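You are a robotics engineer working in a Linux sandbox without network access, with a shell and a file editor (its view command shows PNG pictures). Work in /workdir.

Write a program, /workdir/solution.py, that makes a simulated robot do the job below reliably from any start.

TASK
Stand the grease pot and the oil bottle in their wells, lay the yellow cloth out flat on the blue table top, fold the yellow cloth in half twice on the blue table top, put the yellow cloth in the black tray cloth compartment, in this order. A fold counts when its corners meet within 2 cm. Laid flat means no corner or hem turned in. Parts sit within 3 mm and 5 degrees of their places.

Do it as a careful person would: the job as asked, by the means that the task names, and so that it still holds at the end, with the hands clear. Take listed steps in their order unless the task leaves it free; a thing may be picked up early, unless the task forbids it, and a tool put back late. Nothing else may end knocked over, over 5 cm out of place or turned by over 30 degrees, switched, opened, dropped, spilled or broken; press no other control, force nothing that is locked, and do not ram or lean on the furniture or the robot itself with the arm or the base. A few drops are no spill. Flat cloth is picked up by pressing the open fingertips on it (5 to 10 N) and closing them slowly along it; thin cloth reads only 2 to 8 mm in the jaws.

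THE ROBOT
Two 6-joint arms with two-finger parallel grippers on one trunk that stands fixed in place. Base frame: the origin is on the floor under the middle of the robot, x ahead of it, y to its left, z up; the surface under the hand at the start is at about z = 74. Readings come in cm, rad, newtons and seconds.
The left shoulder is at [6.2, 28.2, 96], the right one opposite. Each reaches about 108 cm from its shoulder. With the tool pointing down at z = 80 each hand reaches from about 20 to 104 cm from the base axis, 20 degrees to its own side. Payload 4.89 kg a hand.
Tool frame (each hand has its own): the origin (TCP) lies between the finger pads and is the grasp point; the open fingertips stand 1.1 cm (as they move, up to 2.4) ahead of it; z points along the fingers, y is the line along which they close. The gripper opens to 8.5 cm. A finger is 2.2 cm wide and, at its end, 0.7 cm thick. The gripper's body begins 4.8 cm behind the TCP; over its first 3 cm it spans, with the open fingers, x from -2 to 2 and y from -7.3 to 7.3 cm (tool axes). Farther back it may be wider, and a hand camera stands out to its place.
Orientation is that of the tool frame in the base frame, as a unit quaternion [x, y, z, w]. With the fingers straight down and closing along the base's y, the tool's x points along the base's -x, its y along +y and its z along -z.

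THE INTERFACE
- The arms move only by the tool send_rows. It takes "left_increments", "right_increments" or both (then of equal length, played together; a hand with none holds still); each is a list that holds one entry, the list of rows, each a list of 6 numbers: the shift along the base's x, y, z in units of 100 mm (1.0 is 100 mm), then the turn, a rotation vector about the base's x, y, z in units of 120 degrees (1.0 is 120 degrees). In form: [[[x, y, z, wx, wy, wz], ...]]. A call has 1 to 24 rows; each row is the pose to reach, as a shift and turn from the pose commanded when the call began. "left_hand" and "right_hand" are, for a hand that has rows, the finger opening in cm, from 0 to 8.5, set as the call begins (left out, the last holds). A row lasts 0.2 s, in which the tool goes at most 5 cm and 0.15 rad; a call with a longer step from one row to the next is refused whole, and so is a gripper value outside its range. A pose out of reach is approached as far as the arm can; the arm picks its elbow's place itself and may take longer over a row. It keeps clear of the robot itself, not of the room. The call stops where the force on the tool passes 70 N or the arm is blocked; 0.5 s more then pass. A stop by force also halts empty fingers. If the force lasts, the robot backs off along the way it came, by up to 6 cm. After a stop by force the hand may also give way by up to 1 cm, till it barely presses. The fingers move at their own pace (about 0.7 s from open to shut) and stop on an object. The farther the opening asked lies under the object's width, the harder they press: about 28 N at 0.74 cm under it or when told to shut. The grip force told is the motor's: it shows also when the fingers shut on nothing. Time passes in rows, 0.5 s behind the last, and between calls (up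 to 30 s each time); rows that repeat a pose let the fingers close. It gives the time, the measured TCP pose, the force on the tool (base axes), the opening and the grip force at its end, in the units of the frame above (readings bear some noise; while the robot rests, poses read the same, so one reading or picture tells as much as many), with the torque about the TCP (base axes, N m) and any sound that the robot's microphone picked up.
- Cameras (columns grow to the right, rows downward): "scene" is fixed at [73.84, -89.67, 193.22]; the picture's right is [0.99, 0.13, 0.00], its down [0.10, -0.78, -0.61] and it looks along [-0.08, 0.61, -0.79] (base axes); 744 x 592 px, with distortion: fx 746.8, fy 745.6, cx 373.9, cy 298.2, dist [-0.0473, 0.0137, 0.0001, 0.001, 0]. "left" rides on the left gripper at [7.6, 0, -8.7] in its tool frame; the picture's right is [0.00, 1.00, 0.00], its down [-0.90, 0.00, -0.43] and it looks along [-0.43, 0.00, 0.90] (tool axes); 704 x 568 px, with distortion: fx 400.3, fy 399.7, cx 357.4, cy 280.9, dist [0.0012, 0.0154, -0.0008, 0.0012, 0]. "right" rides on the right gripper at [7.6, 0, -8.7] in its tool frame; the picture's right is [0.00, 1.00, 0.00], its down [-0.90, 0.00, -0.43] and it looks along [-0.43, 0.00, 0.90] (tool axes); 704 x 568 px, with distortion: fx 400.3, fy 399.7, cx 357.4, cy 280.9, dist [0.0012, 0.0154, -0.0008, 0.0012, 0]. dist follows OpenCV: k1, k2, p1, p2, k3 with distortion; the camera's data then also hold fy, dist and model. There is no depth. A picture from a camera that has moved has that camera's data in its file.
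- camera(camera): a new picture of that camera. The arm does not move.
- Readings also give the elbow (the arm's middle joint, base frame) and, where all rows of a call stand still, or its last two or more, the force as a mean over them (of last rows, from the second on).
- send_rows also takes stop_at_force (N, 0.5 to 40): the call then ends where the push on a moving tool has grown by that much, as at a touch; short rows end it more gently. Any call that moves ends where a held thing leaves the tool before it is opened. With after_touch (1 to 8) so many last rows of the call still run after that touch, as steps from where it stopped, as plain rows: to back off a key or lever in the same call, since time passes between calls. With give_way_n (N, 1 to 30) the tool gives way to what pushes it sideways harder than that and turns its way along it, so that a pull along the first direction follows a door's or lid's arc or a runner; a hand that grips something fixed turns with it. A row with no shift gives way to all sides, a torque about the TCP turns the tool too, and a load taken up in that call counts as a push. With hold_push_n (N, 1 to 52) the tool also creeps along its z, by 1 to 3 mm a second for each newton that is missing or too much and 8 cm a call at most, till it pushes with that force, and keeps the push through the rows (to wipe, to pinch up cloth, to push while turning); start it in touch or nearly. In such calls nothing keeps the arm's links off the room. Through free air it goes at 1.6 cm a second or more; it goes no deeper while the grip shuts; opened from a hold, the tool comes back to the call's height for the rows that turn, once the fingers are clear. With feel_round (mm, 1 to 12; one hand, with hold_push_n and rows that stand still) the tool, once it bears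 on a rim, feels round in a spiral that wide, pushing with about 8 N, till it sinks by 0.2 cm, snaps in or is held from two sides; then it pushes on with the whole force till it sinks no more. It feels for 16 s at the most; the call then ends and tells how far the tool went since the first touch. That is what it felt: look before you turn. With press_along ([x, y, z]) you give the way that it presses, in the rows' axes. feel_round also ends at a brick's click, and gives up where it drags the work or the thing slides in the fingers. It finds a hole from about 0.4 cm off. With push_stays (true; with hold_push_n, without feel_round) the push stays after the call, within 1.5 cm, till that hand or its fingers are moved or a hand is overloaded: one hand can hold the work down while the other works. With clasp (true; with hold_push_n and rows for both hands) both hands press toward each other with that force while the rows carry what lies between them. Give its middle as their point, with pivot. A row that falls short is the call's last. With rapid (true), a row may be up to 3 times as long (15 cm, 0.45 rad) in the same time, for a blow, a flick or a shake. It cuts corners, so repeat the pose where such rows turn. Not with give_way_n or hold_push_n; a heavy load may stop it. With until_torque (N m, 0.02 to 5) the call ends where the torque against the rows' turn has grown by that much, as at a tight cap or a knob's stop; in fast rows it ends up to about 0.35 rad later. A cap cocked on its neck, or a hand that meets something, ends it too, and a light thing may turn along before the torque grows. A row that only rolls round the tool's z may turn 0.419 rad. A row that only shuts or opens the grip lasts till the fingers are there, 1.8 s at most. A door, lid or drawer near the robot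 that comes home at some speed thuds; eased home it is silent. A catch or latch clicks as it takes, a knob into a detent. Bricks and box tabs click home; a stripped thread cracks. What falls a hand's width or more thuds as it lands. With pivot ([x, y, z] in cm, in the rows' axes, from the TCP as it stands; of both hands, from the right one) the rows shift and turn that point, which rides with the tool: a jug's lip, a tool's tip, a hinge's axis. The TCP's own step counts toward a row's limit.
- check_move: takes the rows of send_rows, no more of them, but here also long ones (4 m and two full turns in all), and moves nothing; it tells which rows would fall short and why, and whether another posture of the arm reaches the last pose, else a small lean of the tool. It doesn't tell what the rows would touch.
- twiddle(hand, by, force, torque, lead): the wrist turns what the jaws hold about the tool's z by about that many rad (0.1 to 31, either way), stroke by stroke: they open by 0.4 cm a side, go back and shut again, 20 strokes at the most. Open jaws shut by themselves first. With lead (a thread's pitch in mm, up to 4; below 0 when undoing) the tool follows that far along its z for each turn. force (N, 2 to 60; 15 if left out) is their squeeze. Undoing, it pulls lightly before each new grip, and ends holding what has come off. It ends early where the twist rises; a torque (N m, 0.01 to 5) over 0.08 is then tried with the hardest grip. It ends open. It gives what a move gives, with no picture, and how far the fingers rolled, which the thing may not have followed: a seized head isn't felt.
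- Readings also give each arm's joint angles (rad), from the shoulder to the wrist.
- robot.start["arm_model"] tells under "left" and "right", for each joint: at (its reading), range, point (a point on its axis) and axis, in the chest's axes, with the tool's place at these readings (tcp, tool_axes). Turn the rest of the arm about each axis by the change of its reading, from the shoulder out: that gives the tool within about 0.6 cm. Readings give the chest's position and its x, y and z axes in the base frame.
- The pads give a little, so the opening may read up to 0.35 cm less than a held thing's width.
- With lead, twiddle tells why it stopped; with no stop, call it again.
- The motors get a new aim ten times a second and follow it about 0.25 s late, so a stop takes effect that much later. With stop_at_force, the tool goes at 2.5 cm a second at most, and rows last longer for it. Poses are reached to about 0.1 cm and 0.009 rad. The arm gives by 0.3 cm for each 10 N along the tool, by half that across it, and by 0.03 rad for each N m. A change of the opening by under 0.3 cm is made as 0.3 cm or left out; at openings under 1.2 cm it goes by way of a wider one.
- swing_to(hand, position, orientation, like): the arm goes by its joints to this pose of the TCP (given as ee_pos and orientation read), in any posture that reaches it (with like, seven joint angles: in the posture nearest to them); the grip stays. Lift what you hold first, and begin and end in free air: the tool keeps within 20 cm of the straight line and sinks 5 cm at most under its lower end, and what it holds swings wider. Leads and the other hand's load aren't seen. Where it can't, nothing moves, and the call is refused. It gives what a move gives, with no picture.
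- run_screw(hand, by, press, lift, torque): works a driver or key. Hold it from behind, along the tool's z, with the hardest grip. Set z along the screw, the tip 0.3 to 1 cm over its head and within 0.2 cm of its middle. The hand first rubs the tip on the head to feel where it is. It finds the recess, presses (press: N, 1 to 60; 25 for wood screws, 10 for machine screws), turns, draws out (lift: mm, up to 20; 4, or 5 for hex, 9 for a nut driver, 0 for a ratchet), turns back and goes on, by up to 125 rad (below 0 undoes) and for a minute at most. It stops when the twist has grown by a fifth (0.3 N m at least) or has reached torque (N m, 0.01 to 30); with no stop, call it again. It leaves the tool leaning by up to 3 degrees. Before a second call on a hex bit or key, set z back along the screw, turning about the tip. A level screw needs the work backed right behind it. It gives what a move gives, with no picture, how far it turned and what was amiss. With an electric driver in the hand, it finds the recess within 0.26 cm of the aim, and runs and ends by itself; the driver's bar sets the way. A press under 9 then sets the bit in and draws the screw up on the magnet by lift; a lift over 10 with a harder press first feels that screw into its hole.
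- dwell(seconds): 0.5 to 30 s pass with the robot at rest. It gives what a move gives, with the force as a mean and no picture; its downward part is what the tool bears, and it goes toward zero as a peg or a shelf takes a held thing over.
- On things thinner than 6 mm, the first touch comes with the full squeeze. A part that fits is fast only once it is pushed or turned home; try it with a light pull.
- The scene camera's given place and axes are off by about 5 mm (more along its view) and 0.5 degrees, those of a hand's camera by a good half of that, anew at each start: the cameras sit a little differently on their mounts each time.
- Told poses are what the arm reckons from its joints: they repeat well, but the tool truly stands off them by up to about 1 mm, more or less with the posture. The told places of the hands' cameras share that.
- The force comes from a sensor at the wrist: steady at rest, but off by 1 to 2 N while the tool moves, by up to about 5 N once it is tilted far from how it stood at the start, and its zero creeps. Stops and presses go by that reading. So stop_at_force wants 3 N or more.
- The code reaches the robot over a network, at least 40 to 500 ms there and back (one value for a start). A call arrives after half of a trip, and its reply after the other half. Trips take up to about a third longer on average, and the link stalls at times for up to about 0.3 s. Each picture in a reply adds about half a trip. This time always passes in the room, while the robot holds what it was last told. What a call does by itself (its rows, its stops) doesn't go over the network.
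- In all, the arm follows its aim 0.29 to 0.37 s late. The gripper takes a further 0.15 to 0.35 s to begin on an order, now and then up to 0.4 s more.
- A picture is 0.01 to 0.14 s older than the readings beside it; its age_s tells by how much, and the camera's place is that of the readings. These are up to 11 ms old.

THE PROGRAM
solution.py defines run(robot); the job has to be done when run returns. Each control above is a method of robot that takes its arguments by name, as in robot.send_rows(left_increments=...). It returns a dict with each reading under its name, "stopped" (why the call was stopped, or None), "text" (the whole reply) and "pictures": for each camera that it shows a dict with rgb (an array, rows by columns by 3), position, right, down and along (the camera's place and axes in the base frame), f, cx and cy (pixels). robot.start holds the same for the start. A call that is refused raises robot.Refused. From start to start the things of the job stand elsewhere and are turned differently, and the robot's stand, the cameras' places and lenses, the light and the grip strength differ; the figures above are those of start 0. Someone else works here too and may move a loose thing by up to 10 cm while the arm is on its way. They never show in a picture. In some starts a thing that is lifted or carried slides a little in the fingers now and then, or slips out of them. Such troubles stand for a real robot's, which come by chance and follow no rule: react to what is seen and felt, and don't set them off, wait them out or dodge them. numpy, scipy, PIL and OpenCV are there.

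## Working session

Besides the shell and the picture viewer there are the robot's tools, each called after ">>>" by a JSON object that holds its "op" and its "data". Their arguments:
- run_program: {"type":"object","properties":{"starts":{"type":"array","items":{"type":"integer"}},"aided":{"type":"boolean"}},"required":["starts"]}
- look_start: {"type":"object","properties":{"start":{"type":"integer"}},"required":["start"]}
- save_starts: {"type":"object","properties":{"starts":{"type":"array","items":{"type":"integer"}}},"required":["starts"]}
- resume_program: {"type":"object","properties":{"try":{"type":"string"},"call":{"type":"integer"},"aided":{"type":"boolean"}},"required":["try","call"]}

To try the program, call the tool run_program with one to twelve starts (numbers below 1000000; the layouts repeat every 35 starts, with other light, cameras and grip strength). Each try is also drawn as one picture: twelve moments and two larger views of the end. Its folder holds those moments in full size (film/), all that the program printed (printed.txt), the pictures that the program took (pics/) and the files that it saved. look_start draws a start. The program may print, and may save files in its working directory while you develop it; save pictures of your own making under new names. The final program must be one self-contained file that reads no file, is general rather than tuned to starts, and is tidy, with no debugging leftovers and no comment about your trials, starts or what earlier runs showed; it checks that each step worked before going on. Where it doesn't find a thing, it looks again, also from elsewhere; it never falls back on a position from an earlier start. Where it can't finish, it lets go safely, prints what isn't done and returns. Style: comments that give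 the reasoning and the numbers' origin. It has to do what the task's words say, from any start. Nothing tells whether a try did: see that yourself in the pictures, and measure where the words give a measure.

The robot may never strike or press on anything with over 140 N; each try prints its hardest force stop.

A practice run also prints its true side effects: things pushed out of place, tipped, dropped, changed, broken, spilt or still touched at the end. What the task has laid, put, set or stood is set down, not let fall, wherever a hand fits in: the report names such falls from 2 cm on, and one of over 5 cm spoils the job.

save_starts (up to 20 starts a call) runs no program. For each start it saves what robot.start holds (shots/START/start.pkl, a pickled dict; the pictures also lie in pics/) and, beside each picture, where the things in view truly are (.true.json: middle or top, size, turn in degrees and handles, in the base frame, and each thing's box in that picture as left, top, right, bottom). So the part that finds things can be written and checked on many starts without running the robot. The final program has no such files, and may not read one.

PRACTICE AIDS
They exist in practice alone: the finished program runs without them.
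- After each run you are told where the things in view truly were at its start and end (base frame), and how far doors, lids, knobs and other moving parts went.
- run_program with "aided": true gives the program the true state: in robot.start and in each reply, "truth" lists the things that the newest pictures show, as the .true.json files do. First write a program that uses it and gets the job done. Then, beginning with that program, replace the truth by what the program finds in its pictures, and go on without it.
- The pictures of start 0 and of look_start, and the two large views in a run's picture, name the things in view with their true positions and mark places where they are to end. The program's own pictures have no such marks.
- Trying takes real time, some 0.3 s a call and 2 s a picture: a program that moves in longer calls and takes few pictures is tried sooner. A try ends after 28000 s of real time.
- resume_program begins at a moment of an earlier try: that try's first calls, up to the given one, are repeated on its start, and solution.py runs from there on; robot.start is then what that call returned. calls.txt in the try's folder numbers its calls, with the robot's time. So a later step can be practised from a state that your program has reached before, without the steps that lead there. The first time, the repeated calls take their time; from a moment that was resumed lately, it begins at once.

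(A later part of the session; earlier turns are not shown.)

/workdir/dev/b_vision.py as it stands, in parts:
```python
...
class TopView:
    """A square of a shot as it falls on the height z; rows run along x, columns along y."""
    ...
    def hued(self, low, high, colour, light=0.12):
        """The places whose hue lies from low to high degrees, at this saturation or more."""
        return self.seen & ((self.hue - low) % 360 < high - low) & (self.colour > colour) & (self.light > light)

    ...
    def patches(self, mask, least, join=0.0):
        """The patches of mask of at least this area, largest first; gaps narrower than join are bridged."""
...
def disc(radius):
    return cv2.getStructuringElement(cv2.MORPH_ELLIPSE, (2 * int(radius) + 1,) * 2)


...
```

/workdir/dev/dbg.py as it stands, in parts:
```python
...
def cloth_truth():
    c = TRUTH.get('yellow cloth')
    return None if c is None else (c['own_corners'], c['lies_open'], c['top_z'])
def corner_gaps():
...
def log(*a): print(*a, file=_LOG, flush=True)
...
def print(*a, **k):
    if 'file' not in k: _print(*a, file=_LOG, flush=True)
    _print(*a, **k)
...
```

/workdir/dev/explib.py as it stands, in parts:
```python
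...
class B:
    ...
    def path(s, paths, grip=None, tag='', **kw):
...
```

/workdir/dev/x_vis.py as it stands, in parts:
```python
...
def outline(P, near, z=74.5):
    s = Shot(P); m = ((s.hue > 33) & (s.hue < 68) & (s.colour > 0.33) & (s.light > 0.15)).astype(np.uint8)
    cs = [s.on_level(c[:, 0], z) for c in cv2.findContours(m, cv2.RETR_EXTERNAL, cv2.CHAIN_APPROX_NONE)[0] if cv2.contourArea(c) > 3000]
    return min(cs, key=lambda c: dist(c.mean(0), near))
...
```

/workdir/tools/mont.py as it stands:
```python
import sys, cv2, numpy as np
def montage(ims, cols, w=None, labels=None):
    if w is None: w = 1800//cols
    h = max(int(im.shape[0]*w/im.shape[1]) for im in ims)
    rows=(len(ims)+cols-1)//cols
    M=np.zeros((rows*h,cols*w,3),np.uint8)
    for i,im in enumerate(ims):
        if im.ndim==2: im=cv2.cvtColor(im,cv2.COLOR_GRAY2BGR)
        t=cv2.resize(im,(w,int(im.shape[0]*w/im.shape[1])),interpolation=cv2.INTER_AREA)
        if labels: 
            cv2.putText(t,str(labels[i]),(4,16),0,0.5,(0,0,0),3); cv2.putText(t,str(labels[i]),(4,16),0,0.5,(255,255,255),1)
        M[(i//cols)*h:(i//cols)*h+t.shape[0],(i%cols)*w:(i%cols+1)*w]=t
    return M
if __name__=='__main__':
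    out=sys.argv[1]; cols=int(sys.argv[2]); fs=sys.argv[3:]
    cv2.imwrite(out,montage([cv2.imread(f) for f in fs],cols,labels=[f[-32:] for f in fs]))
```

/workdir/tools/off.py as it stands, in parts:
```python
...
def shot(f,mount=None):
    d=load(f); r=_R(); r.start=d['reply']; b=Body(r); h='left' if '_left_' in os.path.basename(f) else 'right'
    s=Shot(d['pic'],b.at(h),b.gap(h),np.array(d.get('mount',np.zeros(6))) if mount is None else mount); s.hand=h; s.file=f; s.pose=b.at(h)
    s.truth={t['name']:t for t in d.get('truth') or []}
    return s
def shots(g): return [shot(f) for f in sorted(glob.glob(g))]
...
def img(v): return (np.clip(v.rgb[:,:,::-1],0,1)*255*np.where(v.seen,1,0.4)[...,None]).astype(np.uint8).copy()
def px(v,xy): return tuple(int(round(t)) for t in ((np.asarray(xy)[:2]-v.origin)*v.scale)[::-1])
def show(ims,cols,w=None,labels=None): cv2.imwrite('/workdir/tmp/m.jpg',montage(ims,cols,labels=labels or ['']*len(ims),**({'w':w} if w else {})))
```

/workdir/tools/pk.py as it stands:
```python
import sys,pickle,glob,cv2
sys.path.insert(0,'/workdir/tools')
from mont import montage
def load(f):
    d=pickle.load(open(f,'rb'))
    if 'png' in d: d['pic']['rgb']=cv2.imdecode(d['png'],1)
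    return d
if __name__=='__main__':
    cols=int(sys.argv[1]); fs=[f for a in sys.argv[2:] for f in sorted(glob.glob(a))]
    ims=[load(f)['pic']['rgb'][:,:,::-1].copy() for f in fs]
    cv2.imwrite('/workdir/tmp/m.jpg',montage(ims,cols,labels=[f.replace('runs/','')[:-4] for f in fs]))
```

```bash
cd /workdir; for d in $(ls -d runs/026_* | sort -t t -k3 -n); do echo "== $d"; python3 - $d <<'EOF'
import sys,re
L=open(sys.argv[1]+'/log.txt').read().split('\n')
p=[];
for l in L:
    if l.startswith('PLAN'): p.append('P'+l.split()[1][0]+l.split()[3][0])
    if l.startswith('LOWER'): p.append(l[6:].replace(' ','' ,1))
    if l.startswith('INWELL'): p.append('IN'+l.split('[')[1].split(']')[0] if 'None' not in l else 'INNone')
print(' '.join(p))
for l in L:
    if l.startswith('CLOTH'): print('  C',l.split()[1],re.search(r'\]\], ([\d.]+)',l).group(1) if ']],' in l else None,l[l.rindex(') [')+2:][:130].replace("'",'') if ') [' in l else l[:100])
    if l.startswith(('PAIR',)): print('     ',re.sub(r'\[[-\d., ]+\], ','',l).replace("'",''),end=' ')
    if l.startswith(('PINCH',)): print(l[5:],end=' ')
    if l.startswith(('TAUT',)): print(l)
    if l.startswith(('QUAD',)): print('     ',l[:l.index('[[')])
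EOF
done
```

```text
== runs/026_start70
Pgl [0.0.] 1.93 [0.170.  ] 1.96 [-0.17 0.  ] 0.06 IN 0.06 -0.08 Pol [0.0.] 1.77 [0.170.  ] 2.06 [-0.17 0.  ] 0.05 IN0.01 0.02
  C 301 0.3 [(1.3, 3:0.2), (2.2, 2:0.6), (2.9, 0:2.3), (3.4, 0:3.7), (13.0, 3:6.6)]
      PAIR 0.7 [(1.3, 3:0.2), (2.9, 0:2.3)] 0.7  [0.0, 0.2]   C 294 0.29 [(1.6, 2:0.3), (1.7, 0:3.6), (3.2, 3:0.8), (4.1, 0:0.8), (7.0, 1:5.6)]
      PAIR 1.84 [(1.7, 0:3.6), (12.0, 2:3.9)] -0.9  [0.44, 0.32] TAUT 32.9 [0.24, 0.28]
  C 525 0.54 [(1.3, 1:0.3), (3.3, 0:4.6), (4.0, 2:5.9), (4.5, 0:4.3), (5.4, 2:0.2)]
      PAIR 0.28 [(1.3, 1:0.3), (4.0, 2:5.9)] -0.8  [0.96, 0.12] TAUT 27.0 [0.4, 0.12]
  C 737 0.74 [(2.1, 1:0.3), (3.5, 0:0.4), (4.3, 2:8.4), (6.4, 3:2.2)]
      PAIR 0.57 [(2.1, 1:0.3), (3.5, 0:0.4)] 1.3  [0.16, 0.16] TAUT 28.4 [0.16, 0.16]
  C 971 0.97 [(1.2, 2:0.2), (1.5, 1:0.1), (1.7, 0:0.2), (1.8, 3:0.2)]
      QUAD 971 [31.2 30.9 31.  31.5] [0.  0.2 0.3 0.3] [0.1 0.4 0.1 0.3] 
== runs/026_start71
Pgl [0.0.] 0.12 IN-0.08  0.05 Pol [0.0.] 1.8 [0.170.  ] -0.02 IN0.07 0.11
  C 234 0.24 [(3.4, 3:0.9), (4.0, 0:0.5), (5.4, 2:0.2), (6.0, 0:6.3), (6.8, 1:5.4), (9.7, 3:2.8), (12.7, 0:3.2)]
      PAIR 2.24 [(4.0, 0:0.5), (5.4, 2:0.2)] -0.2  [0.0, 0.0]   C 242 0.25 [(4.0, 3:0.9), (6.1, 2:0.4), (7.1, 1:7.0), (7.3, 1:5.4), (7.4, 3:2.7), (8.2, 0:5.4), (10.0, 0:0.2)]
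      PAIR 2.76 [(6.1, 2:0.4), (7.4, 3:2.7)] 0.6  [0.0, 1.08]   C 255 0.26 [(4.2, 3:1.3), (6.3, 2:5.4), (6.7, 2:0.2), (7.0, 1:7.3), (8.0, 0:5.3), (9.4, 0:0.6)]
      PAIR 3.16 [(6.7, 2:0.2), (8.0, 0:5.3)] 0.1  [0.0, 0.36]   C 262 0.27 [(4.1, 3:1.0), (6.4, 2:5.4), (6.5, 1:7.4), (6.7, 2:0.3), (8.4, 0:0.3)]
      PAIR 3.28 [(6.5, 1:7.4), (12.0, 3:5.1)] 1.4  [0.32, 0.24] TAUT 17.5 [0.2, 0.2]
  C 455 0.46 [(1.0, 2:0.1), (3.7, 3:5.5), (3.8, 0:10.2), (5.8, 1:2.3), (6.2, 1:3.8)]
      PAIR 0.28 [(1.0, 2:0.1), (3.8, 0:10.2)] -0.9  [0.36, 0.12] TAUT 44.0 [0.32, 0.0]
  C 291 0.29 [(1.4, 2:0.5), (3.3, 1:1.3), (4.2, 0:1.0), (5.4, 2:4.6), (5.5, 0:10.4), (5.8, 3:2.0), (8.9, 0:7.7)]
      PAIR 0.68 [(1.4, 2:0.5), (5.5, 0:10.4)] -1.6  [0.32, 0.08]   C 283 0.28 [(1.5, 2:0.2), (3.9, 1:1.5), (4.9, 2:4.7), (5.4, 0:0.6), (5.7, 0:10.3)]
      PAIR 0.97 [(1.5, 2:0.2), (5.4, 0:0.6)] 1.2  [0.16, 0.2] TAUT 39.5 [0.16, 0.2]
  C 554 0.56 [(2.5, 3:0.5), (3.9, 0:0.8), (4.4, 2:0.3)]
      PAIR 0.75 [(2.5, 3:0.5), (3.9, 0:0.8)] 0.7  [0.16, 0.0]   C 563 0.58 [(1.9, 3:0.6), (4.4, 0:0.5), (4.4, 0:4.4), (4.5, 2:0.4)]
      PAIR 0.62 [(1.9, 3:0.6), (4.4, 0:4.4)] 0.9  [0.16, 0.44] TAUT 27.6 [0.16, 0.24]
  C 835 0.83 [(0.7, 1:0.4), (2.4, 2:0.1), (4.4, 3:1.7), (4.7, 0:8.4)]
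      PAIR -0.22 [(0.7, 1:0.4), (2.4, 2:0.1)] 0.2  [0.2, 0.16] TAUT 29.5 [0.16, 0.12]
  C 986 0.98 [(1.4, 1:0.1), (2.0, 2:0.4), (2.5, 3:1.2), (2.6, 0:0.2)]
      QUAD 986 [31.5 31.4 31.2 31.5] [0.1 0.4 0.  0.6] [0.1 0.5 0.2 0.1] 
== runs/026_start74
Pgr Pgr [0.0.] 0.1 IN-0.03  0.02 Por [0.0.] 0.06 IN-0.03  0.01
  C 250 0.25 [(1.1, 3:0.1), (3.5, 0:4.5), (4.1, 3:9.5), (5.0, 0:0.0), (5.2, 0:4.4), (6.1, 2:0.9), (8.7, 1:5.4)]
      PAIR 0.72 [(1.1, 3:0.1), (3.5, 0:4.5)] 0.8  [0.11, 0.19] TAUT 25.2 [0.08, 0.19]
  C 599 0.61 [(1.2, 2:0.2), (4.5, 1:1.1), (4.8, 0:7.4), (4.9, 1:2.1), (5.6, 3:1.4), (6.3, 1:11.1)]
      PAIR 0.44 [(1.2, 2:0.2), (4.8, 0:7.4)] -1.0  [0.35, 0.16] TAUT 34.8 [0.35, 0.11]
  C 393 0.41 [(3.2, 0:0.7), (4.3, 3:1.0), (5.3, 3:1.4), (7.3, 0:7.0), (7.5, 2:0.4), (12.2, 0:3.4)]
      PAIR 2.0 [(4.3, 3:1.0), (7.5, 2:0.4)] 0.8  [0.24, 0.11] TAUT 44.0 [0.24, 0.0]
  C 336 0.33 [(1.4, 0:2.8), (2.7, 1:1.4), (2.9, 3:2.7), (3.8, 3:4.6), (11.2, 2:2.3)]
      PAIR -0.0 [(1.4, 0:2.8), (2.9, 3:2.7)] -1.8   C 335 0.33 [(1.5, 0:2.8), (2.5, 1:1.3), (3.3, 3:2.6), (3.6, 3:4.6), (11.2, 2:2.1)]
      PAIR 0.13 [(1.5, 0:2.8), (3.3, 3:2.6)] -1.8   C 335 0.33 [(1.5, 0:2.7), (2.6, 1:1.3), (3.5, 3:2.7), (3.7, 3:4.5), (8.7, 2:2.5)]
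      PAIR 0.17 [(1.5, 0:2.7), (3.5, 3:2.7)] -1.8   C 336 0.33 [(1.6, 0:2.7), (3.0, 1:1.5), (3.1, 3:2.6), (3.8, 3:4.4), (11.1, 2:2.3)]
      PAIR 0.12 [(1.6, 0:2.7), (3.1, 3:2.6)] -1.8   C 335 0.33 [(1.4, 0:2.8), (2.7, 1:1.4), (3.1, 3:2.6), (3.6, 3:4.6), (11.1, 2:2.3)]
      PAIR 0.04 [(1.4, 0:2.8), (3.1, 3:2.6)] -1.8   C 336 0.33 [(1.5, 0:2.8), (2.6, 1:1.3), (3.3, 3:2.6), (3.6, 3:4.5), (11.1, 2:2.3)]
      PAIR 0.11 [(1.5, 0:2.8), (3.3, 3:2.6)] -1.8   C 336 0.33 [(1.3, 0:2.8), (2.8, 1:1.4), (3.1, 3:2.7), (3.7, 3:4.6), (11.2, 2:2.2)]
      PAIR 0.05 [(1.3, 0:2.8), (3.1, 3:2.7)] -1.8   C 335 0.33 [(1.5, 0:2.8), (2.6, 1:1.3), (3.2, 3:2.6), (3.5, 3:4.5), (11.1, 2:2.3)]
      PAIR 0.09 [(1.5, 0:2.8), (3.2, 3:2.6)] -1.8   C 335 0.33 [(1.4, 0:2.8), (2.7, 1:1.4), (3.2, 3:2.7), (3.7, 3:4.5), (11.2, 2:2.2)]
      PAIR 0.1 [(1.4, 0:2.8), (3.2, 3:2.7)] -1.8 == runs/026_start75
Pgl [0.0.] 0.06 IN-0.05 -0.07 Pol [0.0.] -0.02 IN-0.07  0.02
  C 252 0.26 [(1.0, 3:0.2), (2.7, 0:3.6), (4.8, 2:2.0), (5.6, 2:7.9)]
      PAIR 0.92 [(1.0, 3:0.2), (4.8, 2:2.0)] 0.0  [0.32, 0.2] TAUT 21.3 [0.32, 0.2]
  C 878 0.89 [(0.8, 0:0.2), (0.9, 2:0.1), (1.1, 1:0.3), (1.1, 3:2.6), (7.8, 3:11.6)]
      PAIR -0.74 [(0.8, 0:0.2), (1.1, 1:0.3)] 0.1  [0.17, 0.09]   C 946 0.95 [(1.0, 2:0.2), (1.9, 1:0.5), (2.0, 0:0.1), (3.9, 3:2.3), (6.1, 3:2.6)]
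      QUAD 946 [31.3 31.2 29.9 31.1] [0.4 1.3 0.6 1.1] [0.2 0.5 0.4 0.3] 
      PAIR -0.49 [(1.0, 2:0.2), (1.9, 1:0.5)] -1.6  [0.12, 0.2] TAUT 44.0 [0.0, 0.17]
  C 320 0.44 [(1.0, 2:4.3), (2.9, 1:0.9), (3.1, 3:3.7), (5.3, 1:2.4), (7.5, 1:8.1)]
      PAIR -0.07 [(1.0, 2:4.3), (2.9, 1:0.9)] -1.5  [0.17, 0.17] TAUT 39.0 [0.17, 0.17]
  C 692 0.7 [(1.9, 1:0.4), (4.2, 0:14.0), (4.9, 2:0.2), (9.0, 3:2.6), (12.7, 3:1.6)]
      PAIR 0.71 [(1.9, 1:0.4), (4.9, 2:0.2)] -1.1  [0.17, 0.23] TAUT 29.3 [0.17, 0.2]
  C 904 0.91 [(1.0, 2:2.1), (1.3, 0:0.1), (4.8, 3:2.3), (5.5, 3:2.2), (5.8, 1:1.2)]
      PAIR 0.52 [(1.0, 2:2.1), (4.8, 3:2.3)] -1.6  [0.2, 0.23] TAUT 25.5 [0.2, 0.23]
  C 938 0.93 [(1.3, 0:0.1), (1.9, 1:0.2), (2.8, 2:0.7), (3.4, 3:2.5)]
      QUAD 938 [31.4 28.2 31.5 31.9] [1.2 0.1 0.4 1.3] [0.3 0.1 0.4 0.9] 
      PAIR -0.49 [(1.3, 0:0.1), (1.9, 1:0.2)] 0.1  [0.2, 0.17] TAUT 29.1 [0.2, 0.17]
  C 978 0.98 [(1.6, 0:0.2), (2.9, 2:0.1), (5.5, 3:1.7), (6.3, 1:2.6)]
      QUAD 978 [31.2 31.5 31.2 31.7] [1.6 0.1 1.8 0. ] [0.2 0.1 0.3 0.3] 
      PAIR 0.61 [(1.6, 0:0.2), (5.5, 3:1.7)] -1.7  [0.17, 0.32] TAUT 27.7 [0.17, 0.29]
  C 887 0.9 [(1.3, 2:0.4), (1.9, 0:0.1), (3.7, 3:0.5)]
      PAIR 0.27 [(1.3, 2:0.4), (3.7, 3:0.5)] -1.4  [0.23, 0.09]   C 876 0.88 [(2.4, 0:0.2), (3.7, 2:0.0), (5.1, 3:3.2)]
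      PAIR 1.83 [(2.4, 0:0.2), (12.0, 1:4.8)] -1.3  [0.2, 0.23] TAUT 27.4 [0.2, 0.2]
  C 821 0.83 [(2.0, 2:0.4), (6.2, 0:0.3), (6.4, 1:6.4)]
      PAIR 1.72 [(2.0, 2:0.4), (12.0, 1:7.7)] -0.8  [0.32, 0.17] TAUT 31.2 [0.29, 0.17]
  C 553 0.56 [(2.0, 2:1.3), (3.3, 0:9.3), (9.2, 0:3.1), (12.1, 1:2.3), (12.8, 0:0.1)]
      PAIR 1.6 [(2.0, 2:1.3), (12.0, 3:7.2)] 0.7  [0.23, 0.2] TAUT 30.2 [0.23, 0.2]
== runs/026_start76
Pgl [0.0.] 0.04 IN-0.01 -0.01 Por [0.0.] 1.76 [0.170.  ] 1.8 [-0.17 0.  ] -0.02 IN-0.1  -0.12
  C 248 0.24 [(1.1, 3:0.1), (2.9, 0:3.6), (11.6, 2:0.2)]
      PAIR 1.72 [(1.1, 3:0.1), (11.6, 2:0.2)] 0.5  [0.56, 0.24] TAUT 28.2 [0.16, 0.24]
  C 937 0.94 [(0.7, 0:0.1), (0.7, 1:0.1), (4.0, 3:1.4), (5.0, 2:0.5)]
      QUAD 937 [29.7 31.6 32.2 29.2] [1.2 0.4 0.4 0. ] [0.1 0.2 0.8 0.3] 
      PAIR -0.74 [(0.7, 0:0.1), (0.7, 1:0.1)] -0.0  [0.2, 0.16] TAUT 31.3 [0.2, 0.16]
  C 979 0.98 [(0.6, 0:0.3), (2.8, 2:0.3), (3.7, 3:1.3), (4.1, 1:1.0)]
      QUAD 979 [30.3 31.9 31.5 31.6] [0.8 0.1 0.9 0.1] [0.2 0.1 0.2 0.5] 
== runs/026_start77
Pgl [0.0.] 1.83 [0.170.  ] 1.9 [-0.17 0.  ] 0.48 IN-0.06 -0.02 Pol [0.0.] 1.72 [0.170.  ] 1.86 [-0.17 0.  ] 1.79 [0.090.15] 1.66 [-0.09-0.15] 1.88 [-0.08 0.15] -0.02 IN-0.13 -0.06
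  C 253 0.25 [(1.0, 3:0.2), (2.6, 0:3.5), (3.1, 0:2.8), (8.4, 2:3.0), (8.6, 2:6.8), (9.2, 2:0.6), (11.0, 3:5.6), (11.7, 2:6.6)]
      PAIR 0.65 [(1.0, 3:0.2), (3.1, 0:2.8)] 1.1   C 254 0.25 [(1.1, 3:0.1), (2.4, 0:3.2), (3.7, 0:2.7), (7.0, 2:2.7), (10.9, 2:6.9), (11.4, 2:0.6), (11.9, 2:6.3)]
      PAIR 0.82 [(1.1, 3:0.1), (3.7, 0:2.7)] 1.1   C 254 0.25 [(1.1, 3:0.1), (2.8, 0:3.1), (3.2, 0:3.1), (6.9, 2:2.7), (10.8, 2:0.7), (10.9, 2:6.9), (11.7, 2:6.4)]
      PAIR 0.66 [(1.1, 3:0.1), (3.2, 0:3.1)] 1.1   C 255 0.25 [(1.1, 3:0.1), (2.5, 0:3.2), (3.4, 0:2.9), (7.8, 2:2.8), (8.8, 2:6.9), (10.8, 2:0.7), (12.0, 2:6.3)]
      PAIR 0.73 [(1.1, 3:0.1), (3.4, 0:2.9)] 1.1   C 253 0.25 [(0.8, 3:0.1), (2.7, 0:3.1), (3.4, 0:2.9), (7.5, 3:6.1), (8.7, 2:2.8), (11.0, 2:6.9), (11.1, 2:0.7), (11.8, 2:6.3)
      PAIR 0.72 [(0.8, 3:0.1), (3.4, 0:2.9)] 1.1   C 254 0.25 [(1.1, 3:0.1), (2.5, 0:3.2), (3.3, 0:2.9), (9.8, 2:2.9), (10.6, 2:0.7), (10.9, 2:6.9), (11.9, 2:6.3)]
      PAIR 0.7 [(1.1, 3:0.1), (3.3, 0:2.9)] 1.1   C 255 0.25 [(0.8, 3:0.1), (2.5, 0:3.2), (3.3, 0:2.9), (8.4, 2:2.9), (10.8, 2:0.7), (11.0, 2:6.9), (11.9, 2:6.3)]
      PAIR 0.7 [(0.8, 3:0.1), (3.3, 0:2.9)] 1.1   C 254 0.25 [(0.9, 3:0.2), (2.5, 0:3.2), (3.1, 0:3.1), (7.6, 2:2.8), (10.6, 2:0.7), (10.9, 2:6.9), (11.9, 2:6.3)]
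      PAIR 0.64 [(0.9, 3:0.2), (3.1, 0:3.1)] 1.1   C 254 0.25 [(1.0, 3:0.1), (2.4, 0:3.3), (3.3, 0:3.1), (6.7, 2:2.6), (11.0, 2:6.9), (11.8, 2:0.6), (12.0, 2:6.3)]
      PAIR 0.7 [(1.0, 3:0.1), (3.3, 0:3.1)] 1.1   C 255 0.25 [(1.1, 3:0.1), (2.3, 0:3.3), (3.5, 0:2.9), (8.8, 2:2.8), (10.8, 2:0.7), (11.0, 2:6.9), (11.8, 2:6.3)]
      PAIR 0.76 [(1.1, 3:0.1), (3.5, 0:2.9)] 1.1   C 254 0.25 [(1.0, 3:0.1), (2.7, 0:3.1), (3.2, 0:3.2), (7.8, 2:2.8), (8.7, 2:6.9), (10.6, 2:0.8), (12.1, 2:6.2)]
      PAIR 0.67 [(1.0, 3:0.1), (3.2, 0:3.2)] 1.1   C 254 0.25 [(1.0, 3:0.2), (2.4, 0:3.3), (3.3, 0:3.2), (6.9, 2:2.7), (10.9, 2:0.8), (10.9, 2:6.9), (11.9, 2:6.3)]
      PAIR 0.69 [(1.0, 3:0.2), (3.3, 0:3.2)] 1.1 == runs/026_start82
Pgl [0.0.] 0.02 IN-0.02 -0.04 Pol [0.0.] 1.73 [0.170.  ] 1.79 [-0.17 0.  ] 1.77 [0.090.15] 0.0 IN 0.03 -0.03
  C 259 0.26 [(1.6, 3:1.0), (3.5, 2:0.3), (4.0, 0:3.1), (4.1, 2:11.1), (5.6, 1:6.8), (7.3, 2:2.6)]
      PAIR 0.6 [(1.6, 3:1.0), (3.5, 2:0.3)] 0.2  [0.16, 0.24] TAUT 26.1 [0.12, 0.24]
  C 969 0.97 [(0.8, 0:0.3), (1.0, 1:0.1), (2.3, 2:0.4), (5.1, 3:0.9)]
      QUAD 969 [31.3 30.8 31.5 31.4] [2.1 0.2 0.3 0.7] [0.8 0.2 0.2 0.5] 
      PAIR -0.74 [(0.8, 0:0.3), (1.0, 1:0.1)] 0.1  [0.16, 0.16] TAUT 44.0 [0.16, 0.0]
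  C 380 0.38 [(1.8, 3:5.7), (2.7, 0:5.7), (3.0, 1:0.3), (3.5, 3:4.2)]
      PAIR 0.56 [(2.7, 0:5.7), (3.0, 1:0.3)] 1.2  [0.24, 0.16] TAUT 31.6 [0.24, 0.16]
  C 754 0.77 [(0.8, 0:0.3), (4.2, 1:1.1), (4.3, 3:2.2), (5.7, 2:8.5), (6.0, 3:3.9)]
      PAIR 0.37 [(0.8, 0:0.3), (4.2, 1:1.1)] 1.3  [0.16, 0.24] TAUT 28.9 [0.16, 0.24]
  C 970 0.97 [(0.7, 2:0.2), (1.4, 0:0.4), (2.6, 3:0.4), (5.9, 1:1.7), (7.0, 1:3.2)]
      QUAD 970 [30.9 31.4 31.3 31.5] [2.  0.3 0.8 0.3] [1.  0.3 0.3 0.8] 
      PAIR -0.21 [(1.4, 0:0.4), (2.6, 3:0.4)] -1.5  [0.16, 0.4] TAUT 28.3 [0.16, 0.2]
  C 966 0.97 [(1.3, 2:0.3), (1.6, 0:0.1), (3.7, 1:1.2), (5.4, 3:2.2)]
      QUAD 966 [31.3 31.2 31.5 30.9] [2.2 0.4 1.3 0.5] [0.2 0.4 0.4 0.2] 
      PAIR 0.21 [(1.6, 0:0.1), (3.7, 1:1.2)] -1.5  [0.2, 0.28] TAUT 27.1 [0.16, 0.24]
  C 884 0.89 [(1.0, 2:0.3), (1.2, 0:2.2), (3.4, 1:3.1), (5.2, 3:2.6), (5.8, 3:2.7)]
      PAIR 0.29 [(1.0, 2:0.3), (3.4, 1:3.1)] -1.5  [0.28, 0.2] TAUT 24.9 [0.24, 0.16]
  C 966 0.97 [(1.1, 0:0.3), (1.2, 2:0.2), (5.4, 3:2.7), (6.1, 1:3.2), (6.2, 3:2.5)]
      QUAD 966 [31.3 31.2 30.7 31.9] [2.4 0.6 2.2 0.3] [0.1 0.1 0.1 0.4] 
      PAIR 0.54 [(1.1, 0:0.3), (5.4, 3:2.7)] 0.1  [0.16, 0.28] TAUT 30.6 [0.16, 0.2]
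  C 890 0.9 [(1.9, 0:0.2), (2.3, 2:0.3), (2.4, 3:5.2)]
      PAIR 1.13 [(1.9, 0:0.2), (2.4, 3:5.2)] -0.0  [0.2, 0.2] TAUT 31.7 [0.16, 0.2]
  C 968 0.97 [(2.2, 2:0.4), (3.6, 0:0.2), (4.8, 3:0.8)]
      QUAD 968 [31.1 31.1 31.9 31. ] [1.6 0.6 2.1 0.2] [0.5 0.1 0.2 0.1] 
      PAIR 0.84 [(2.2, 2:0.4), (4.8, 3:0.8)] -1.4  [0.16, 0.16] TAUT 28.5 [0.16, 0.16]
  C 974 0.98 [(1.1, 0:0.3), (1.5, 3:0.2), (1.6, 2:1.1)]
      QUAD 974 [31.  31.1 31.2 32.1] [0.6 0.8 2.1 0.2] [0.2 0.3 0.2 0.2] 
      PAIR -0.73 [(1.1, 0:0.3), (1.5, 3:0.2)] -1.7  [0.16, 0.2] TAUT 29.1 [0.16, 0.16]
  C 992 0.99 [(0.9, 0:0.1), (1.5, 3:0.1), (1.6, 2:0.5)]
      QUAD 992 [31.  31.7 31.8 31.8] [0.6 0.3 2.  0.3] [0.2 0.2 0.2 0.2] 
      PAIR -0.71 [(1.5, 3:0.1), (1.6, 2:0.5)] -1.6  [0.12, 0.16] TAUT 29.8 [0.12, 0.16]
== runs/026_start83
Pgl Pgl [0.0.] 0.03 IN 0.05 -0.01 Pol [0.0.] 3.15 [0.170.  ] 3.25 [-0.17 0.  ] 3.07 [0.090.15] 3.12 [-0.09-0.15] 3.24 [-0.08 0.15] 2.97 [0.09 -0.15] 3.23 [0.330.  ] 3.25 [-0.33 0.  ] 3.11 [0.170.29] 3.05 [-0.17-0.29] 3.27 [-0.16 0.29] 1.25 IN-0.02  0.02
  C 232 0.24 [(3.4, 2:7.1), (4.1, 3:0.2), (4.1, 0:3.4), (4.6, 0:2.1), (8.3, 2:3.8)]
      PAIR 1.6 [(3.4, 2:7.1), (4.1, 3:0.2)] 0.1  [0.4, 0.25] TAUT 21.9 [0.25, 0.25]
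  C 716 0.72 [(1.0, 0:0.3), (1.0, 1:0.2), (1.1, 3:0.2), (3.5, 2:0.3), (4.3, 2:4.2), (7.8, 1:5.9)]
      PAIR -0.74 [(1.0, 0:0.3), (1.1, 3:0.2)] -1.6  [0.19, 0.09]   C 736 0.74 [(1.1, 1:0.1), (1.7, 0:0.0), (3.7, 2:0.3), (4.0, 3:0.2), (4.7, 2:4.2), (7.4, 1:6.5)]
      PAIR -0.38 [(1.1, 1:0.1), (1.7, 0:0.0)] -0.3  [0.25, 0.15] TAUT 29.5 [0.25, 0.15]
  C 978 0.98 [(1.1, 2:0.3), (1.9, 0:0.3), (2.2, 3:0.9), (4.0, 1:0.8)]
      QUAD 978 [30.8 31.4 31.2 31.8] [0.7 0.2 0.5 0.3] [0.3 0.1 0.4 0.2] 
== runs/026_start94
Pgl [0.0.] 0.02 IN-0.1 -0.1 Por [0.0.] -0.01 IN 0.03 -0.13
  C 232 0.25 [(1.3, 3:0.2), (3.1, 0:3.4), (4.6, 0:2.2), (5.5, 2:7.2), (6.5, 1:4.2), (11.9, 2:4.9), (13.5, 2:2.1)]
      PAIR 1.09 [(1.3, 3:0.2), (5.5, 2:7.2)] 0.1  [0.61, 0.29] TAUT 26.2 [0.29, 0.29]
  C 744 0.76 [(0.5, 1:0.2), (0.9, 0:0.3), (1.5, 3:0.3), (3.1, 2:3.3), (3.4, 2:0.5), (4.6, 2:7.1)]
      PAIR -0.67 [(0.5, 1:0.2), (0.9, 0:0.3)] -0.3  [0.17, 0.2] TAUT 28.4 [0.2, 0.17]
  C 900 0.92 [(1.2, 0:2.1), (1.2, 2:0.4), (1.6, 1:2.0), (2.0, 3:0.7)]
      PAIR -0.58 [(1.2, 2:0.4), (1.6, 1:2.0)] -1.6  [0.23, 0.43] TAUT 28.2 [0.2, 0.2]
  C 886 0.9 [(1.6, 0:2.2), (1.7, 2:0.2), (2.0, 3:0.7), (3.9, 1:2.2)]
      PAIR -0.2 [(1.6, 0:2.2), (2.0, 3:0.7)] -0.0  [0.0, 0.23]   C 884 0.89 [(1.7, 2:0.3), (1.9, 0:2.4), (3.4, 1:2.3), (4.5, 3:0.9), (7.5, 3:2.4)]
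      PAIR 0.29 [(1.9, 0:2.4), (3.4, 1:2.3)] -1.6  [0.23, 0.2] TAUT 28.8 [0.23, 0.17]
  C 838 0.85 [(1.1, 0:4.6), (1.3, 1:3.4), (1.6, 2:0.3), (2.3, 3:0.7)]
      PAIR -0.49 [(1.3, 1:3.4), (1.6, 2:0.3)] -1.6  [0.17, 0.2] TAUT 27.2 [0.17, 0.2]
  C 876 0.88 [(1.7, 0:3.7), (2.1, 2:0.4), (2.7, 1:2.3), (3.3, 3:1.0)]
      PAIR -0.04 [(1.7, 0:3.7), (2.7, 1:2.3)] -1.5  [0.29, 0.2] TAUT 29.1 [0.23, 0.17]
  C 762 0.78 [(1.3, 0:5.7), (1.6, 2:0.2), (1.9, 3:0.6), (1.9, 1:2.9)]
      PAIR -0.47 [(1.6, 2:0.2), (1.9, 3:0.6)] 0.0  [0.2, 0.17] TAUT 28.9 [0.2, 0.17]
  C 903 0.92 [(1.1, 1:0.4), (1.2, 2:2.1), (1.2, 3:1.5), (1.6, 0:0.2)]
      PAIR -0.67 [(1.1, 1:0.4), (1.6, 0:0.2)] -0.0  [0.23, 0.2] TAUT 29.8 [0.23, 0.17]
  C 974 0.99 [(1.6, 0:0.3), (1.7, 2:0.3), (2.2, 3:0.8), (4.0, 1:1.1)]
      QUAD 974 [30.8 31.6 30.9 31.7] [0.8 0.6 0.5 0.5] [0.2 0.1 0.2 0.2] 
== runs/026_start95
Pgr [0.0.] 0.01 IN-0.04 -0.02 Pol [0.0.] 1.71 [0.170.  ] 0.02 IN 0.11 -0.  
  C 264 0.26 [(1.1, 3:0.2), (2.6, 0:3.1), (3.7, 3:10.9), (7.0, 0:0.4), (9.1, 2:0.3)]
      PAIR 0.74 [(1.1, 3:0.2), (2.6, 0:3.1)] 0.9   C 267 0.26 [(1.0, 3:0.2), (3.9, 3:10.7), (4.1, 0:2.7), (8.8, 2:0.4), (12.1, 1:6.8)]
      PAIR 1.17 [(1.0, 3:0.2), (4.1, 0:2.7)] 0.9   C 267 0.26 [(1.3, 3:0.2), (3.7, 3:10.8), (3.9, 0:2.8), (9.1, 2:0.4)]
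      PAIR 1.11 [(1.3, 3:0.2), (3.9, 0:2.8)] 0.9   C 267 0.26 [(1.1, 3:0.2), (3.7, 3:10.8), (3.9, 0:2.8), (8.7, 2:0.4), (12.0, 1:6.8)]
      PAIR 1.12 [(1.1, 3:0.2), (3.9, 0:2.8)] 0.9   C 267 0.26 [(1.1, 3:0.2), (3.9, 3:10.7), (4.3, 0:2.6), (8.8, 2:0.4)]
      PAIR 1.2 [(1.1, 3:0.2), (4.3, 0:2.6)] 0.9   C 267 0.26 [(1.0, 3:0.1), (3.9, 3:10.7), (4.2, 0:2.7), (9.1, 2:0.4), (12.1, 1:6.9)]
      PAIR 1.17 [(1.0, 3:0.1), (4.2, 0:2.7)] 0.9   C 267 0.26 [(1.2, 3:0.2), (3.9, 3:10.7), (4.0, 0:2.8), (8.8, 2:0.3), (12.2, 1:6.8)]
      PAIR 1.15 [(1.2, 3:0.2), (4.0, 0:2.8)] 0.9   C 267 0.26 [(1.1, 3:0.2), (3.9, 3:10.7), (4.1, 0:2.7), (9.0, 2:0.4), (12.1, 1:6.8)]
      PAIR 1.16 [(1.1, 3:0.2), (4.1, 0:2.7)] 0.9   C 267 0.26 [(0.9, 3:0.2), (3.7, 3:10.9), (3.9, 0:2.8), (8.9, 2:0.4)]
      PAIR 1.1 [(0.9, 3:0.2), (3.9, 0:2.8)] 0.9   C 267 0.26 [(0.8, 3:0.1), (3.8, 0:2.8), (3.9, 3:10.7), (9.1, 2:0.4), (12.0, 1:6.8)]
      PAIR 1.1 [(0.8, 3:0.1), (3.8, 0:2.8)] 0.9   C 267 0.26 [(1.2, 3:0.2), (3.9, 3:10.6), (4.0, 0:2.8), (8.8, 2:0.4), (12.2, 1:6.9)]
      PAIR 1.15 [(1.2, 3:0.2), (4.0, 0:2.8)] 0.9   C 267 0.26 [(1.1, 3:0.2), (3.7, 3:10.8), (3.9, 0:2.9), (8.5, 2:0.3), (12.2, 1:6.8)]
      PAIR 1.12 [(1.1, 3:0.2), (3.9, 0:2.9)] 0.9 == runs/026_start99
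Pgr [0.0.] 0.03 IN-0.07 -0.01 Por [0.0.] 1.74 [0.170.  ] 1.73 [-0.17 0.  ] 1.81 [0.090.15] 1.85 [-0.09-0.15] 1.75 [-0.08 0.15] 1.88 [0.09 -0.15] 0.0 IN 0.04 -0.07
  C 253 0.25 [(2.1, 3:1.0), (3.3, 0:3.4), (4.0, 0:2.7), (5.9, 2:5.5), (6.6, 3:2.7)]
      PAIR 1.2 [(2.1, 3:1.0), (4.0, 0:2.7)] 1.0   C 250 0.25 [(1.8, 3:1.0), (3.0, 0:3.4), (4.6, 0:2.4), (6.0, 2:5.5)]
      PAIR 1.23 [(1.8, 3:1.0), (4.6, 0:2.4)] 1.0  [0.21, 0.21] TAUT 27.1 [0.21, 0.21]
  C 645 0.66 [(1.1, 2:0.3), (2.2, 0:8.8), (2.7, 3:2.7), (4.5, 3:1.1), (5.5, 1:0.4)]
      PAIR 0.0 [(1.1, 2:0.3), (2.7, 3:2.7)] 1.4  [0.29, 0.21] TAUT 26.9 [0.21, 0.16]
  C 970 0.97 [(0.8, 0:0.2), (1.0, 1:0.2), (2.4, 3:0.1), (2.4, 2:0.6)]
      QUAD 970 [30.9 31.3 31.2 31.1] [0.6 0.4 0.3 0.5] [0.3 0.3 0.1 0.3] 
== runs/026_start103
```

```bash
cd /workdir && cat > tools/seq.py <<'EOF'
"seq.py COLS WIDTH PATTERN run_start... : top views of the pictures that match, with the true corners"
exec(open('/workdir/tools/off.py').read())
cols,w,pat=int(sys.argv[1]),int(sys.argv[2]),sys.argv[3]; ims=[];lab=[]
for a in sys.argv[4:]:
    a,_,sl=a.partition(':'); fs=sorted(glob.glob(f'/workdir/runs/{a}/p*{pat}*.pkl'))
    if sl: fs=eval(f'fs[{sl}]')
    for f in fs if isinstance(fs,list) else [fs]:
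        s=shot(f); t=s.truth.get('yellow cloth')
        if not t: continue
        c=np.array(t['own_corners']); size=float(os.environ.get('SIZE',46))
        v=TopView(s,t['centre'][:2],size,74.15,w/size); im=img(v)
        for k,q in enumerate(c):
            cv2.circle(im,px(v,q),3,(0,0,255),1); cv2.putText(im,f'{k}'+(' %.1f'%(q[2]-74.1) if q[2]>74.25 else ''),px(v,q+[-0.5,0.5,0]),0,0.4,(0,0,200),1)
        ims.append(im); lab.append(a.split('start')[-1]+' '+os.path.basename(f)[:4]+' %.2f'%t['lies_open'])
show(ims,cols,w=w,labels=lab)
EOF
python3 tools/seq.py 6 320 find_cloth 026_start82:1:13 026_start94:1:13; grep -n -B2 -A2 "70 N" runs/026_start71/log.txt | cut -c1-420; grep -c . runs/026_start103/log.txt
```

```text
106-   #90 [  207] t=163.3 n=6  {'stop_at_force': 4} l [49.23, -12.32, 74.21, -0.9, -0.0, -0.0] F[-0.6, -0.4, 2.2] g3.0/0.2 | r [38.4, -26.86, 74.1, 2.78, -0.0, -0.0] F[0.8, 0.0, 1.0] g2.96/0.1 stopped in row 5 (left hand): the force on the tool changed by as much as was asked; the commanded pose now li
107-   #91 [  211] t=164.6 n=2  {'hold_push_n': 6} l [49.25, -12.32, 74.17, -0.9, -0.0, -0.0] F[-1.1, 0.0, 4.9] g3.0/1.0 | r [38.41, -26.85, 74.09, 2.78, -0.0, -0.0] F[0.0, -0.5, 1.3] g3.0/0.1 
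108:   #92 [  216] t=166.2 n=1 {'left': 0, 'right': 0}  l [49.22, -12.38, 74.2, -0.9, -0.0, -0.01] F[0.2, -0.6, 1.6] g0.0/20.3 | r [38.52, -26.76, 74.22, 2.78, -0.0, -0.0] F[1.9, 0.0, 2.7] g1.08/0.7 stopped in row 1 (right hand): the force on the tool passed its limit at 70 N (the readings are from after the
109-PINCH [0.0, 1.08]
110-   #93 [  222] t=167.9 n=1 {'left': 3, 'right': 3}  l [49.21, -12.38, 74.18, -0.9, -0.0, -0.01] F[0.6, -0.2, 0.9] g3.0/0.1 | r [38.58, -26.83, 74.05, 2.78, -0.0, -0.0] F[0.4, -0.3, 1.5] g2.96/0.1 
12
```

View /workdir/tmp/m.jpg

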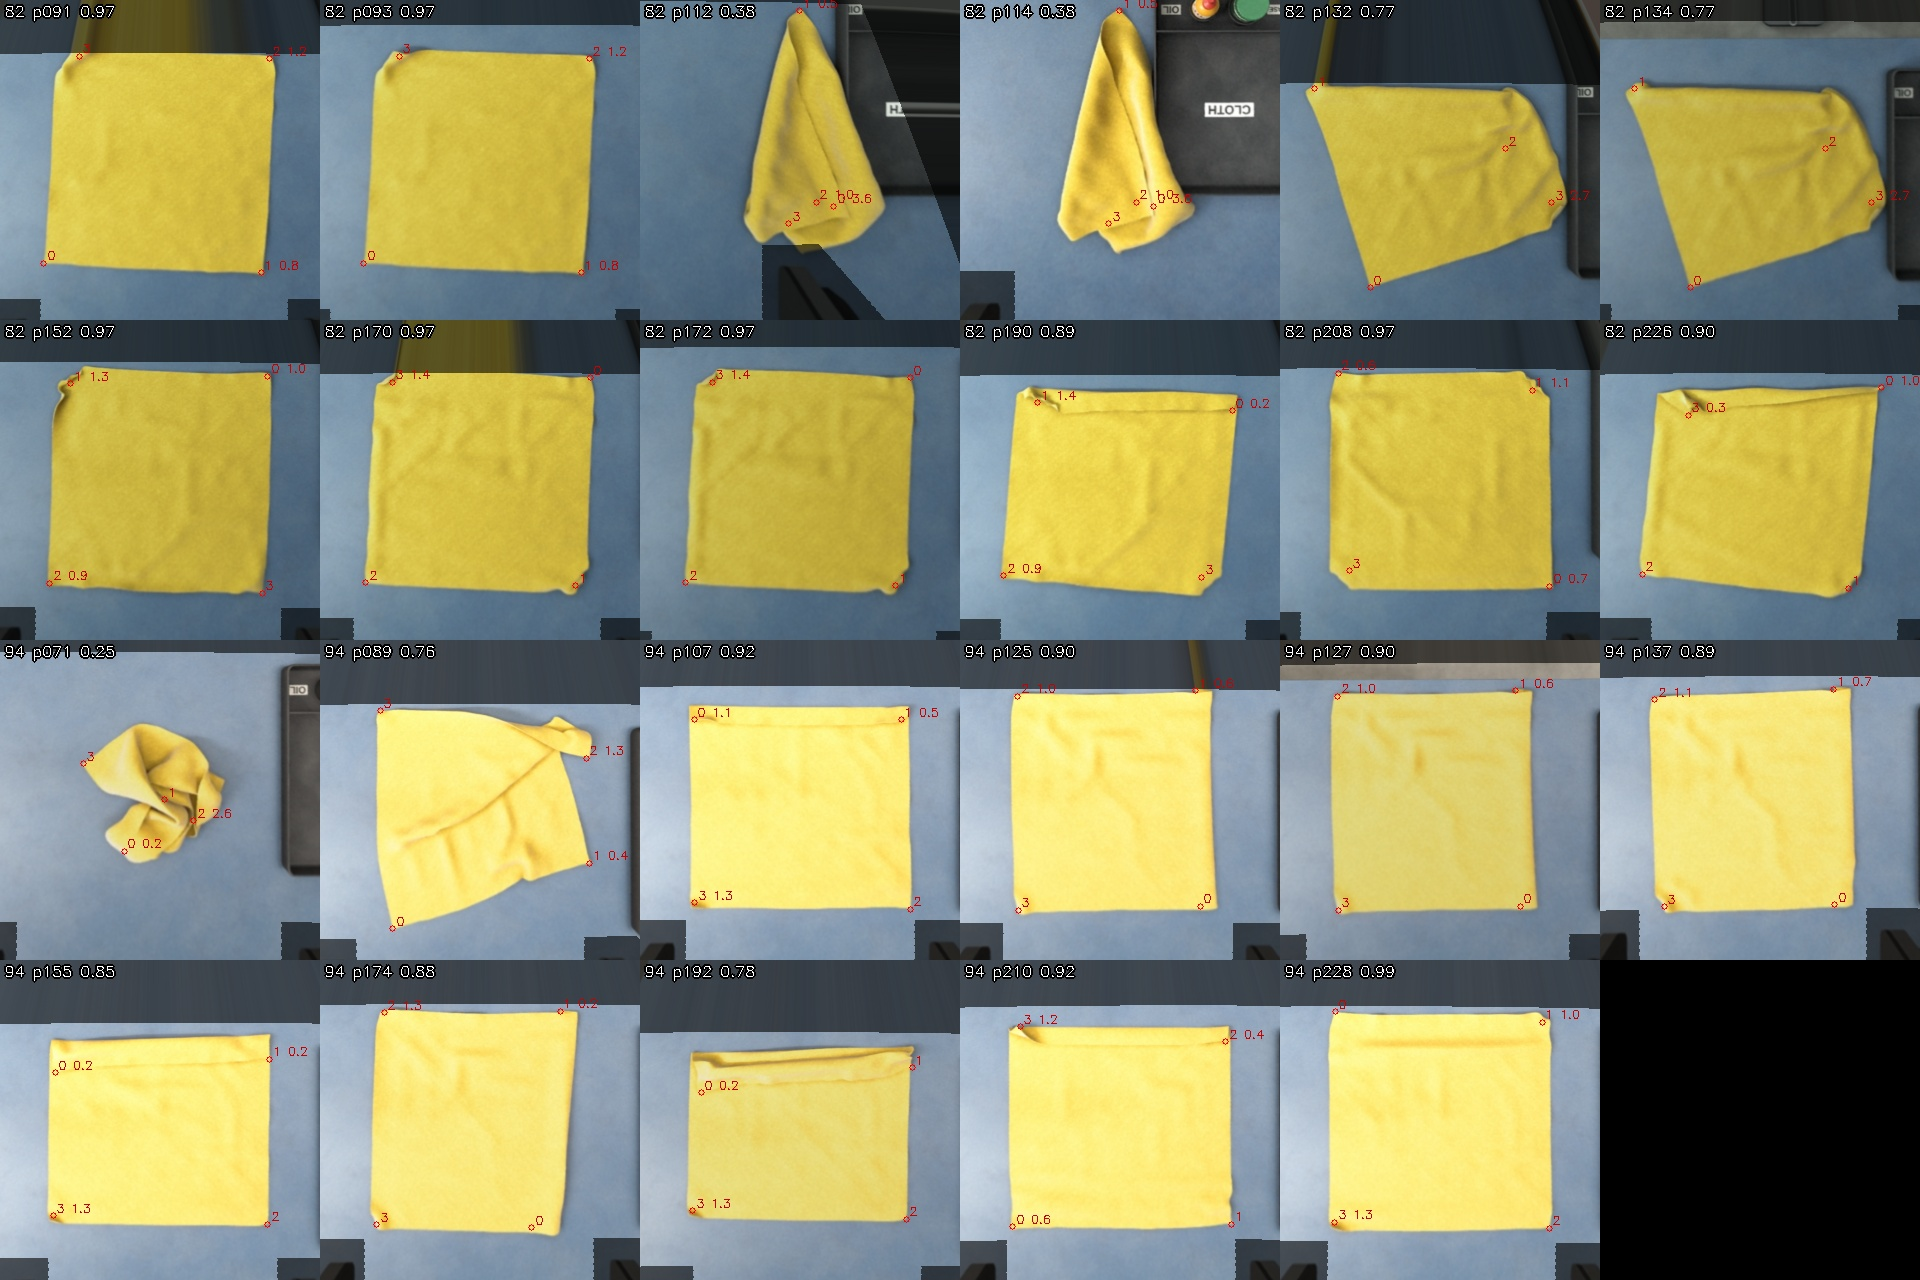

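```bash
cd /workdir && python3 - <<'EOF'
import re,glob
for d in sorted(glob.glob('runs/026_*')):
    L=open(d+'/log.txt').read().split('\n'); out=[]
    for i,l in enumerate(L):
        if l.startswith('PINCH'):
            j=i-1
            while 'hold_push' not in L[j]: j-=1
            z=re.findall(r'[lr] \[[-\d.]+, [-\d.]+, ([\d.]+),',L[j]); F=re.findall(r'F\[[-\d.]+, [-\d.]+, ([-\d.]+)\]',L[j])
            g=eval(l[5:]); out.append(' '.join(f'{float(a)-74:.2f}/{b}/{c}' for a,b,c in zip(z,F,g)))
    if d[-2:] in ('71','74','75','83','94'): print(d[-3:],' | '.join(out))
EOF
cat > /tmp/t7.py <<'EOF'
exec(open('/workdir/tools/off.py').read())
S=shots('/workdir/runs/026_start103/p*survey*'); V=[TopView(s,(70,-10),130,74,4) for s in S]
blue=np.any([v.hued(185,230,0.15) for v in V],axis=0); v=V[0]
t=v.patches(cv2.morphologyEx(blue.astype(np.uint8),cv2.MORPH_OPEN,disc(2)),1500)[0]; print(t.outline.min(0),t.outline.max(0))
show([img(V[2]),img(V[3]),blue.astype(np.uint8)*255],3,w=400)
EOF
python3 /tmp/t7.py
```

```text
t71 0.28/4.2/0.0 0.35/4.4/0.0 | 0.17/4.9/0.0 0.09/1.3/1.08 | 0.12/6.5/0.0 0.35/6.0/0.36 | 0.30/4.9/0.32 0.08/5.6/0.24 | 0.23/4.0/0.36 0.02/6.7/0.12 | 0.21/4.2/0.32 0.02/5.7/0.08 | 0.03/5.6/0.16 0.27/3.9/0.2 | 0.04/5.3/0.16 0.01/10.1/0.0 | 0.02/4.9/0.16 0.01/5.5/0.44 | 0.05/5.3/0.2 0.06/4.8/0.16
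t74 0.46/4.2/0.11 0.03/4.3/0.19 | 0.11/4.7/0.35 0.02/4.8/0.16 | -0.01/7.7/0.24 0.12/4.7/0.11
t75 0.19/5.3/0.32 0.01/5.3/0.2 | 0.01/7.5/0.17 0.03/4.6/0.09 | 0.02/4.5/0.12 -0.01/6.1/0.2 | 0.32/4.9/0.17 0.02/6.6/0.17 | -0.02/8.4/0.17 0.02/4.7/0.23 | 0.06/5.7/0.2 0.01/4.3/0.23 | -0.02/6.0/0.2 0.01/4.8/0.17 | -0.02/5.5/0.17 0.00/4.7/0.32 | -0.02/6.4/0.23 0.01/5.7/0.09 | 0.01/5.6/0.2 -0.01/7.2/0.23 | 0.07/4.6/0.32 0.03/4.5/0.17 | 0.00/5.0/0.23 0.03/5.3/0.2
t83 0.35/5.3/0.4 0.05/0.9/0.25 | 0.05/5.9/0.19 0.02/4.1/0.09 | 0.02/6.1/0.25 0.00/5.1/0.15
t94 0.28/5.6/0.61 0.02/6.6/0.29 | -0.01/5.6/0.17 0.02/4.0/0.2 | 0.07/3.9/0.23 0.08/5.1/0.43 | 0.22/6.5/0.0 0.06/4.5/0.23 | 0.05/6.5/0.23 0.13/4.4/0.2 | 0.06/5.7/0.17 0.04/4.7/0.2 | 0.04/7.0/0.29 0.12/5.1/0.2 | 0.10/6.1/0.2 0.03/5.5/0.17 | 0.14/6.0/0.23 0.06/4.9/0.2
[ 38.25 -40.25] [116.  40.]
```

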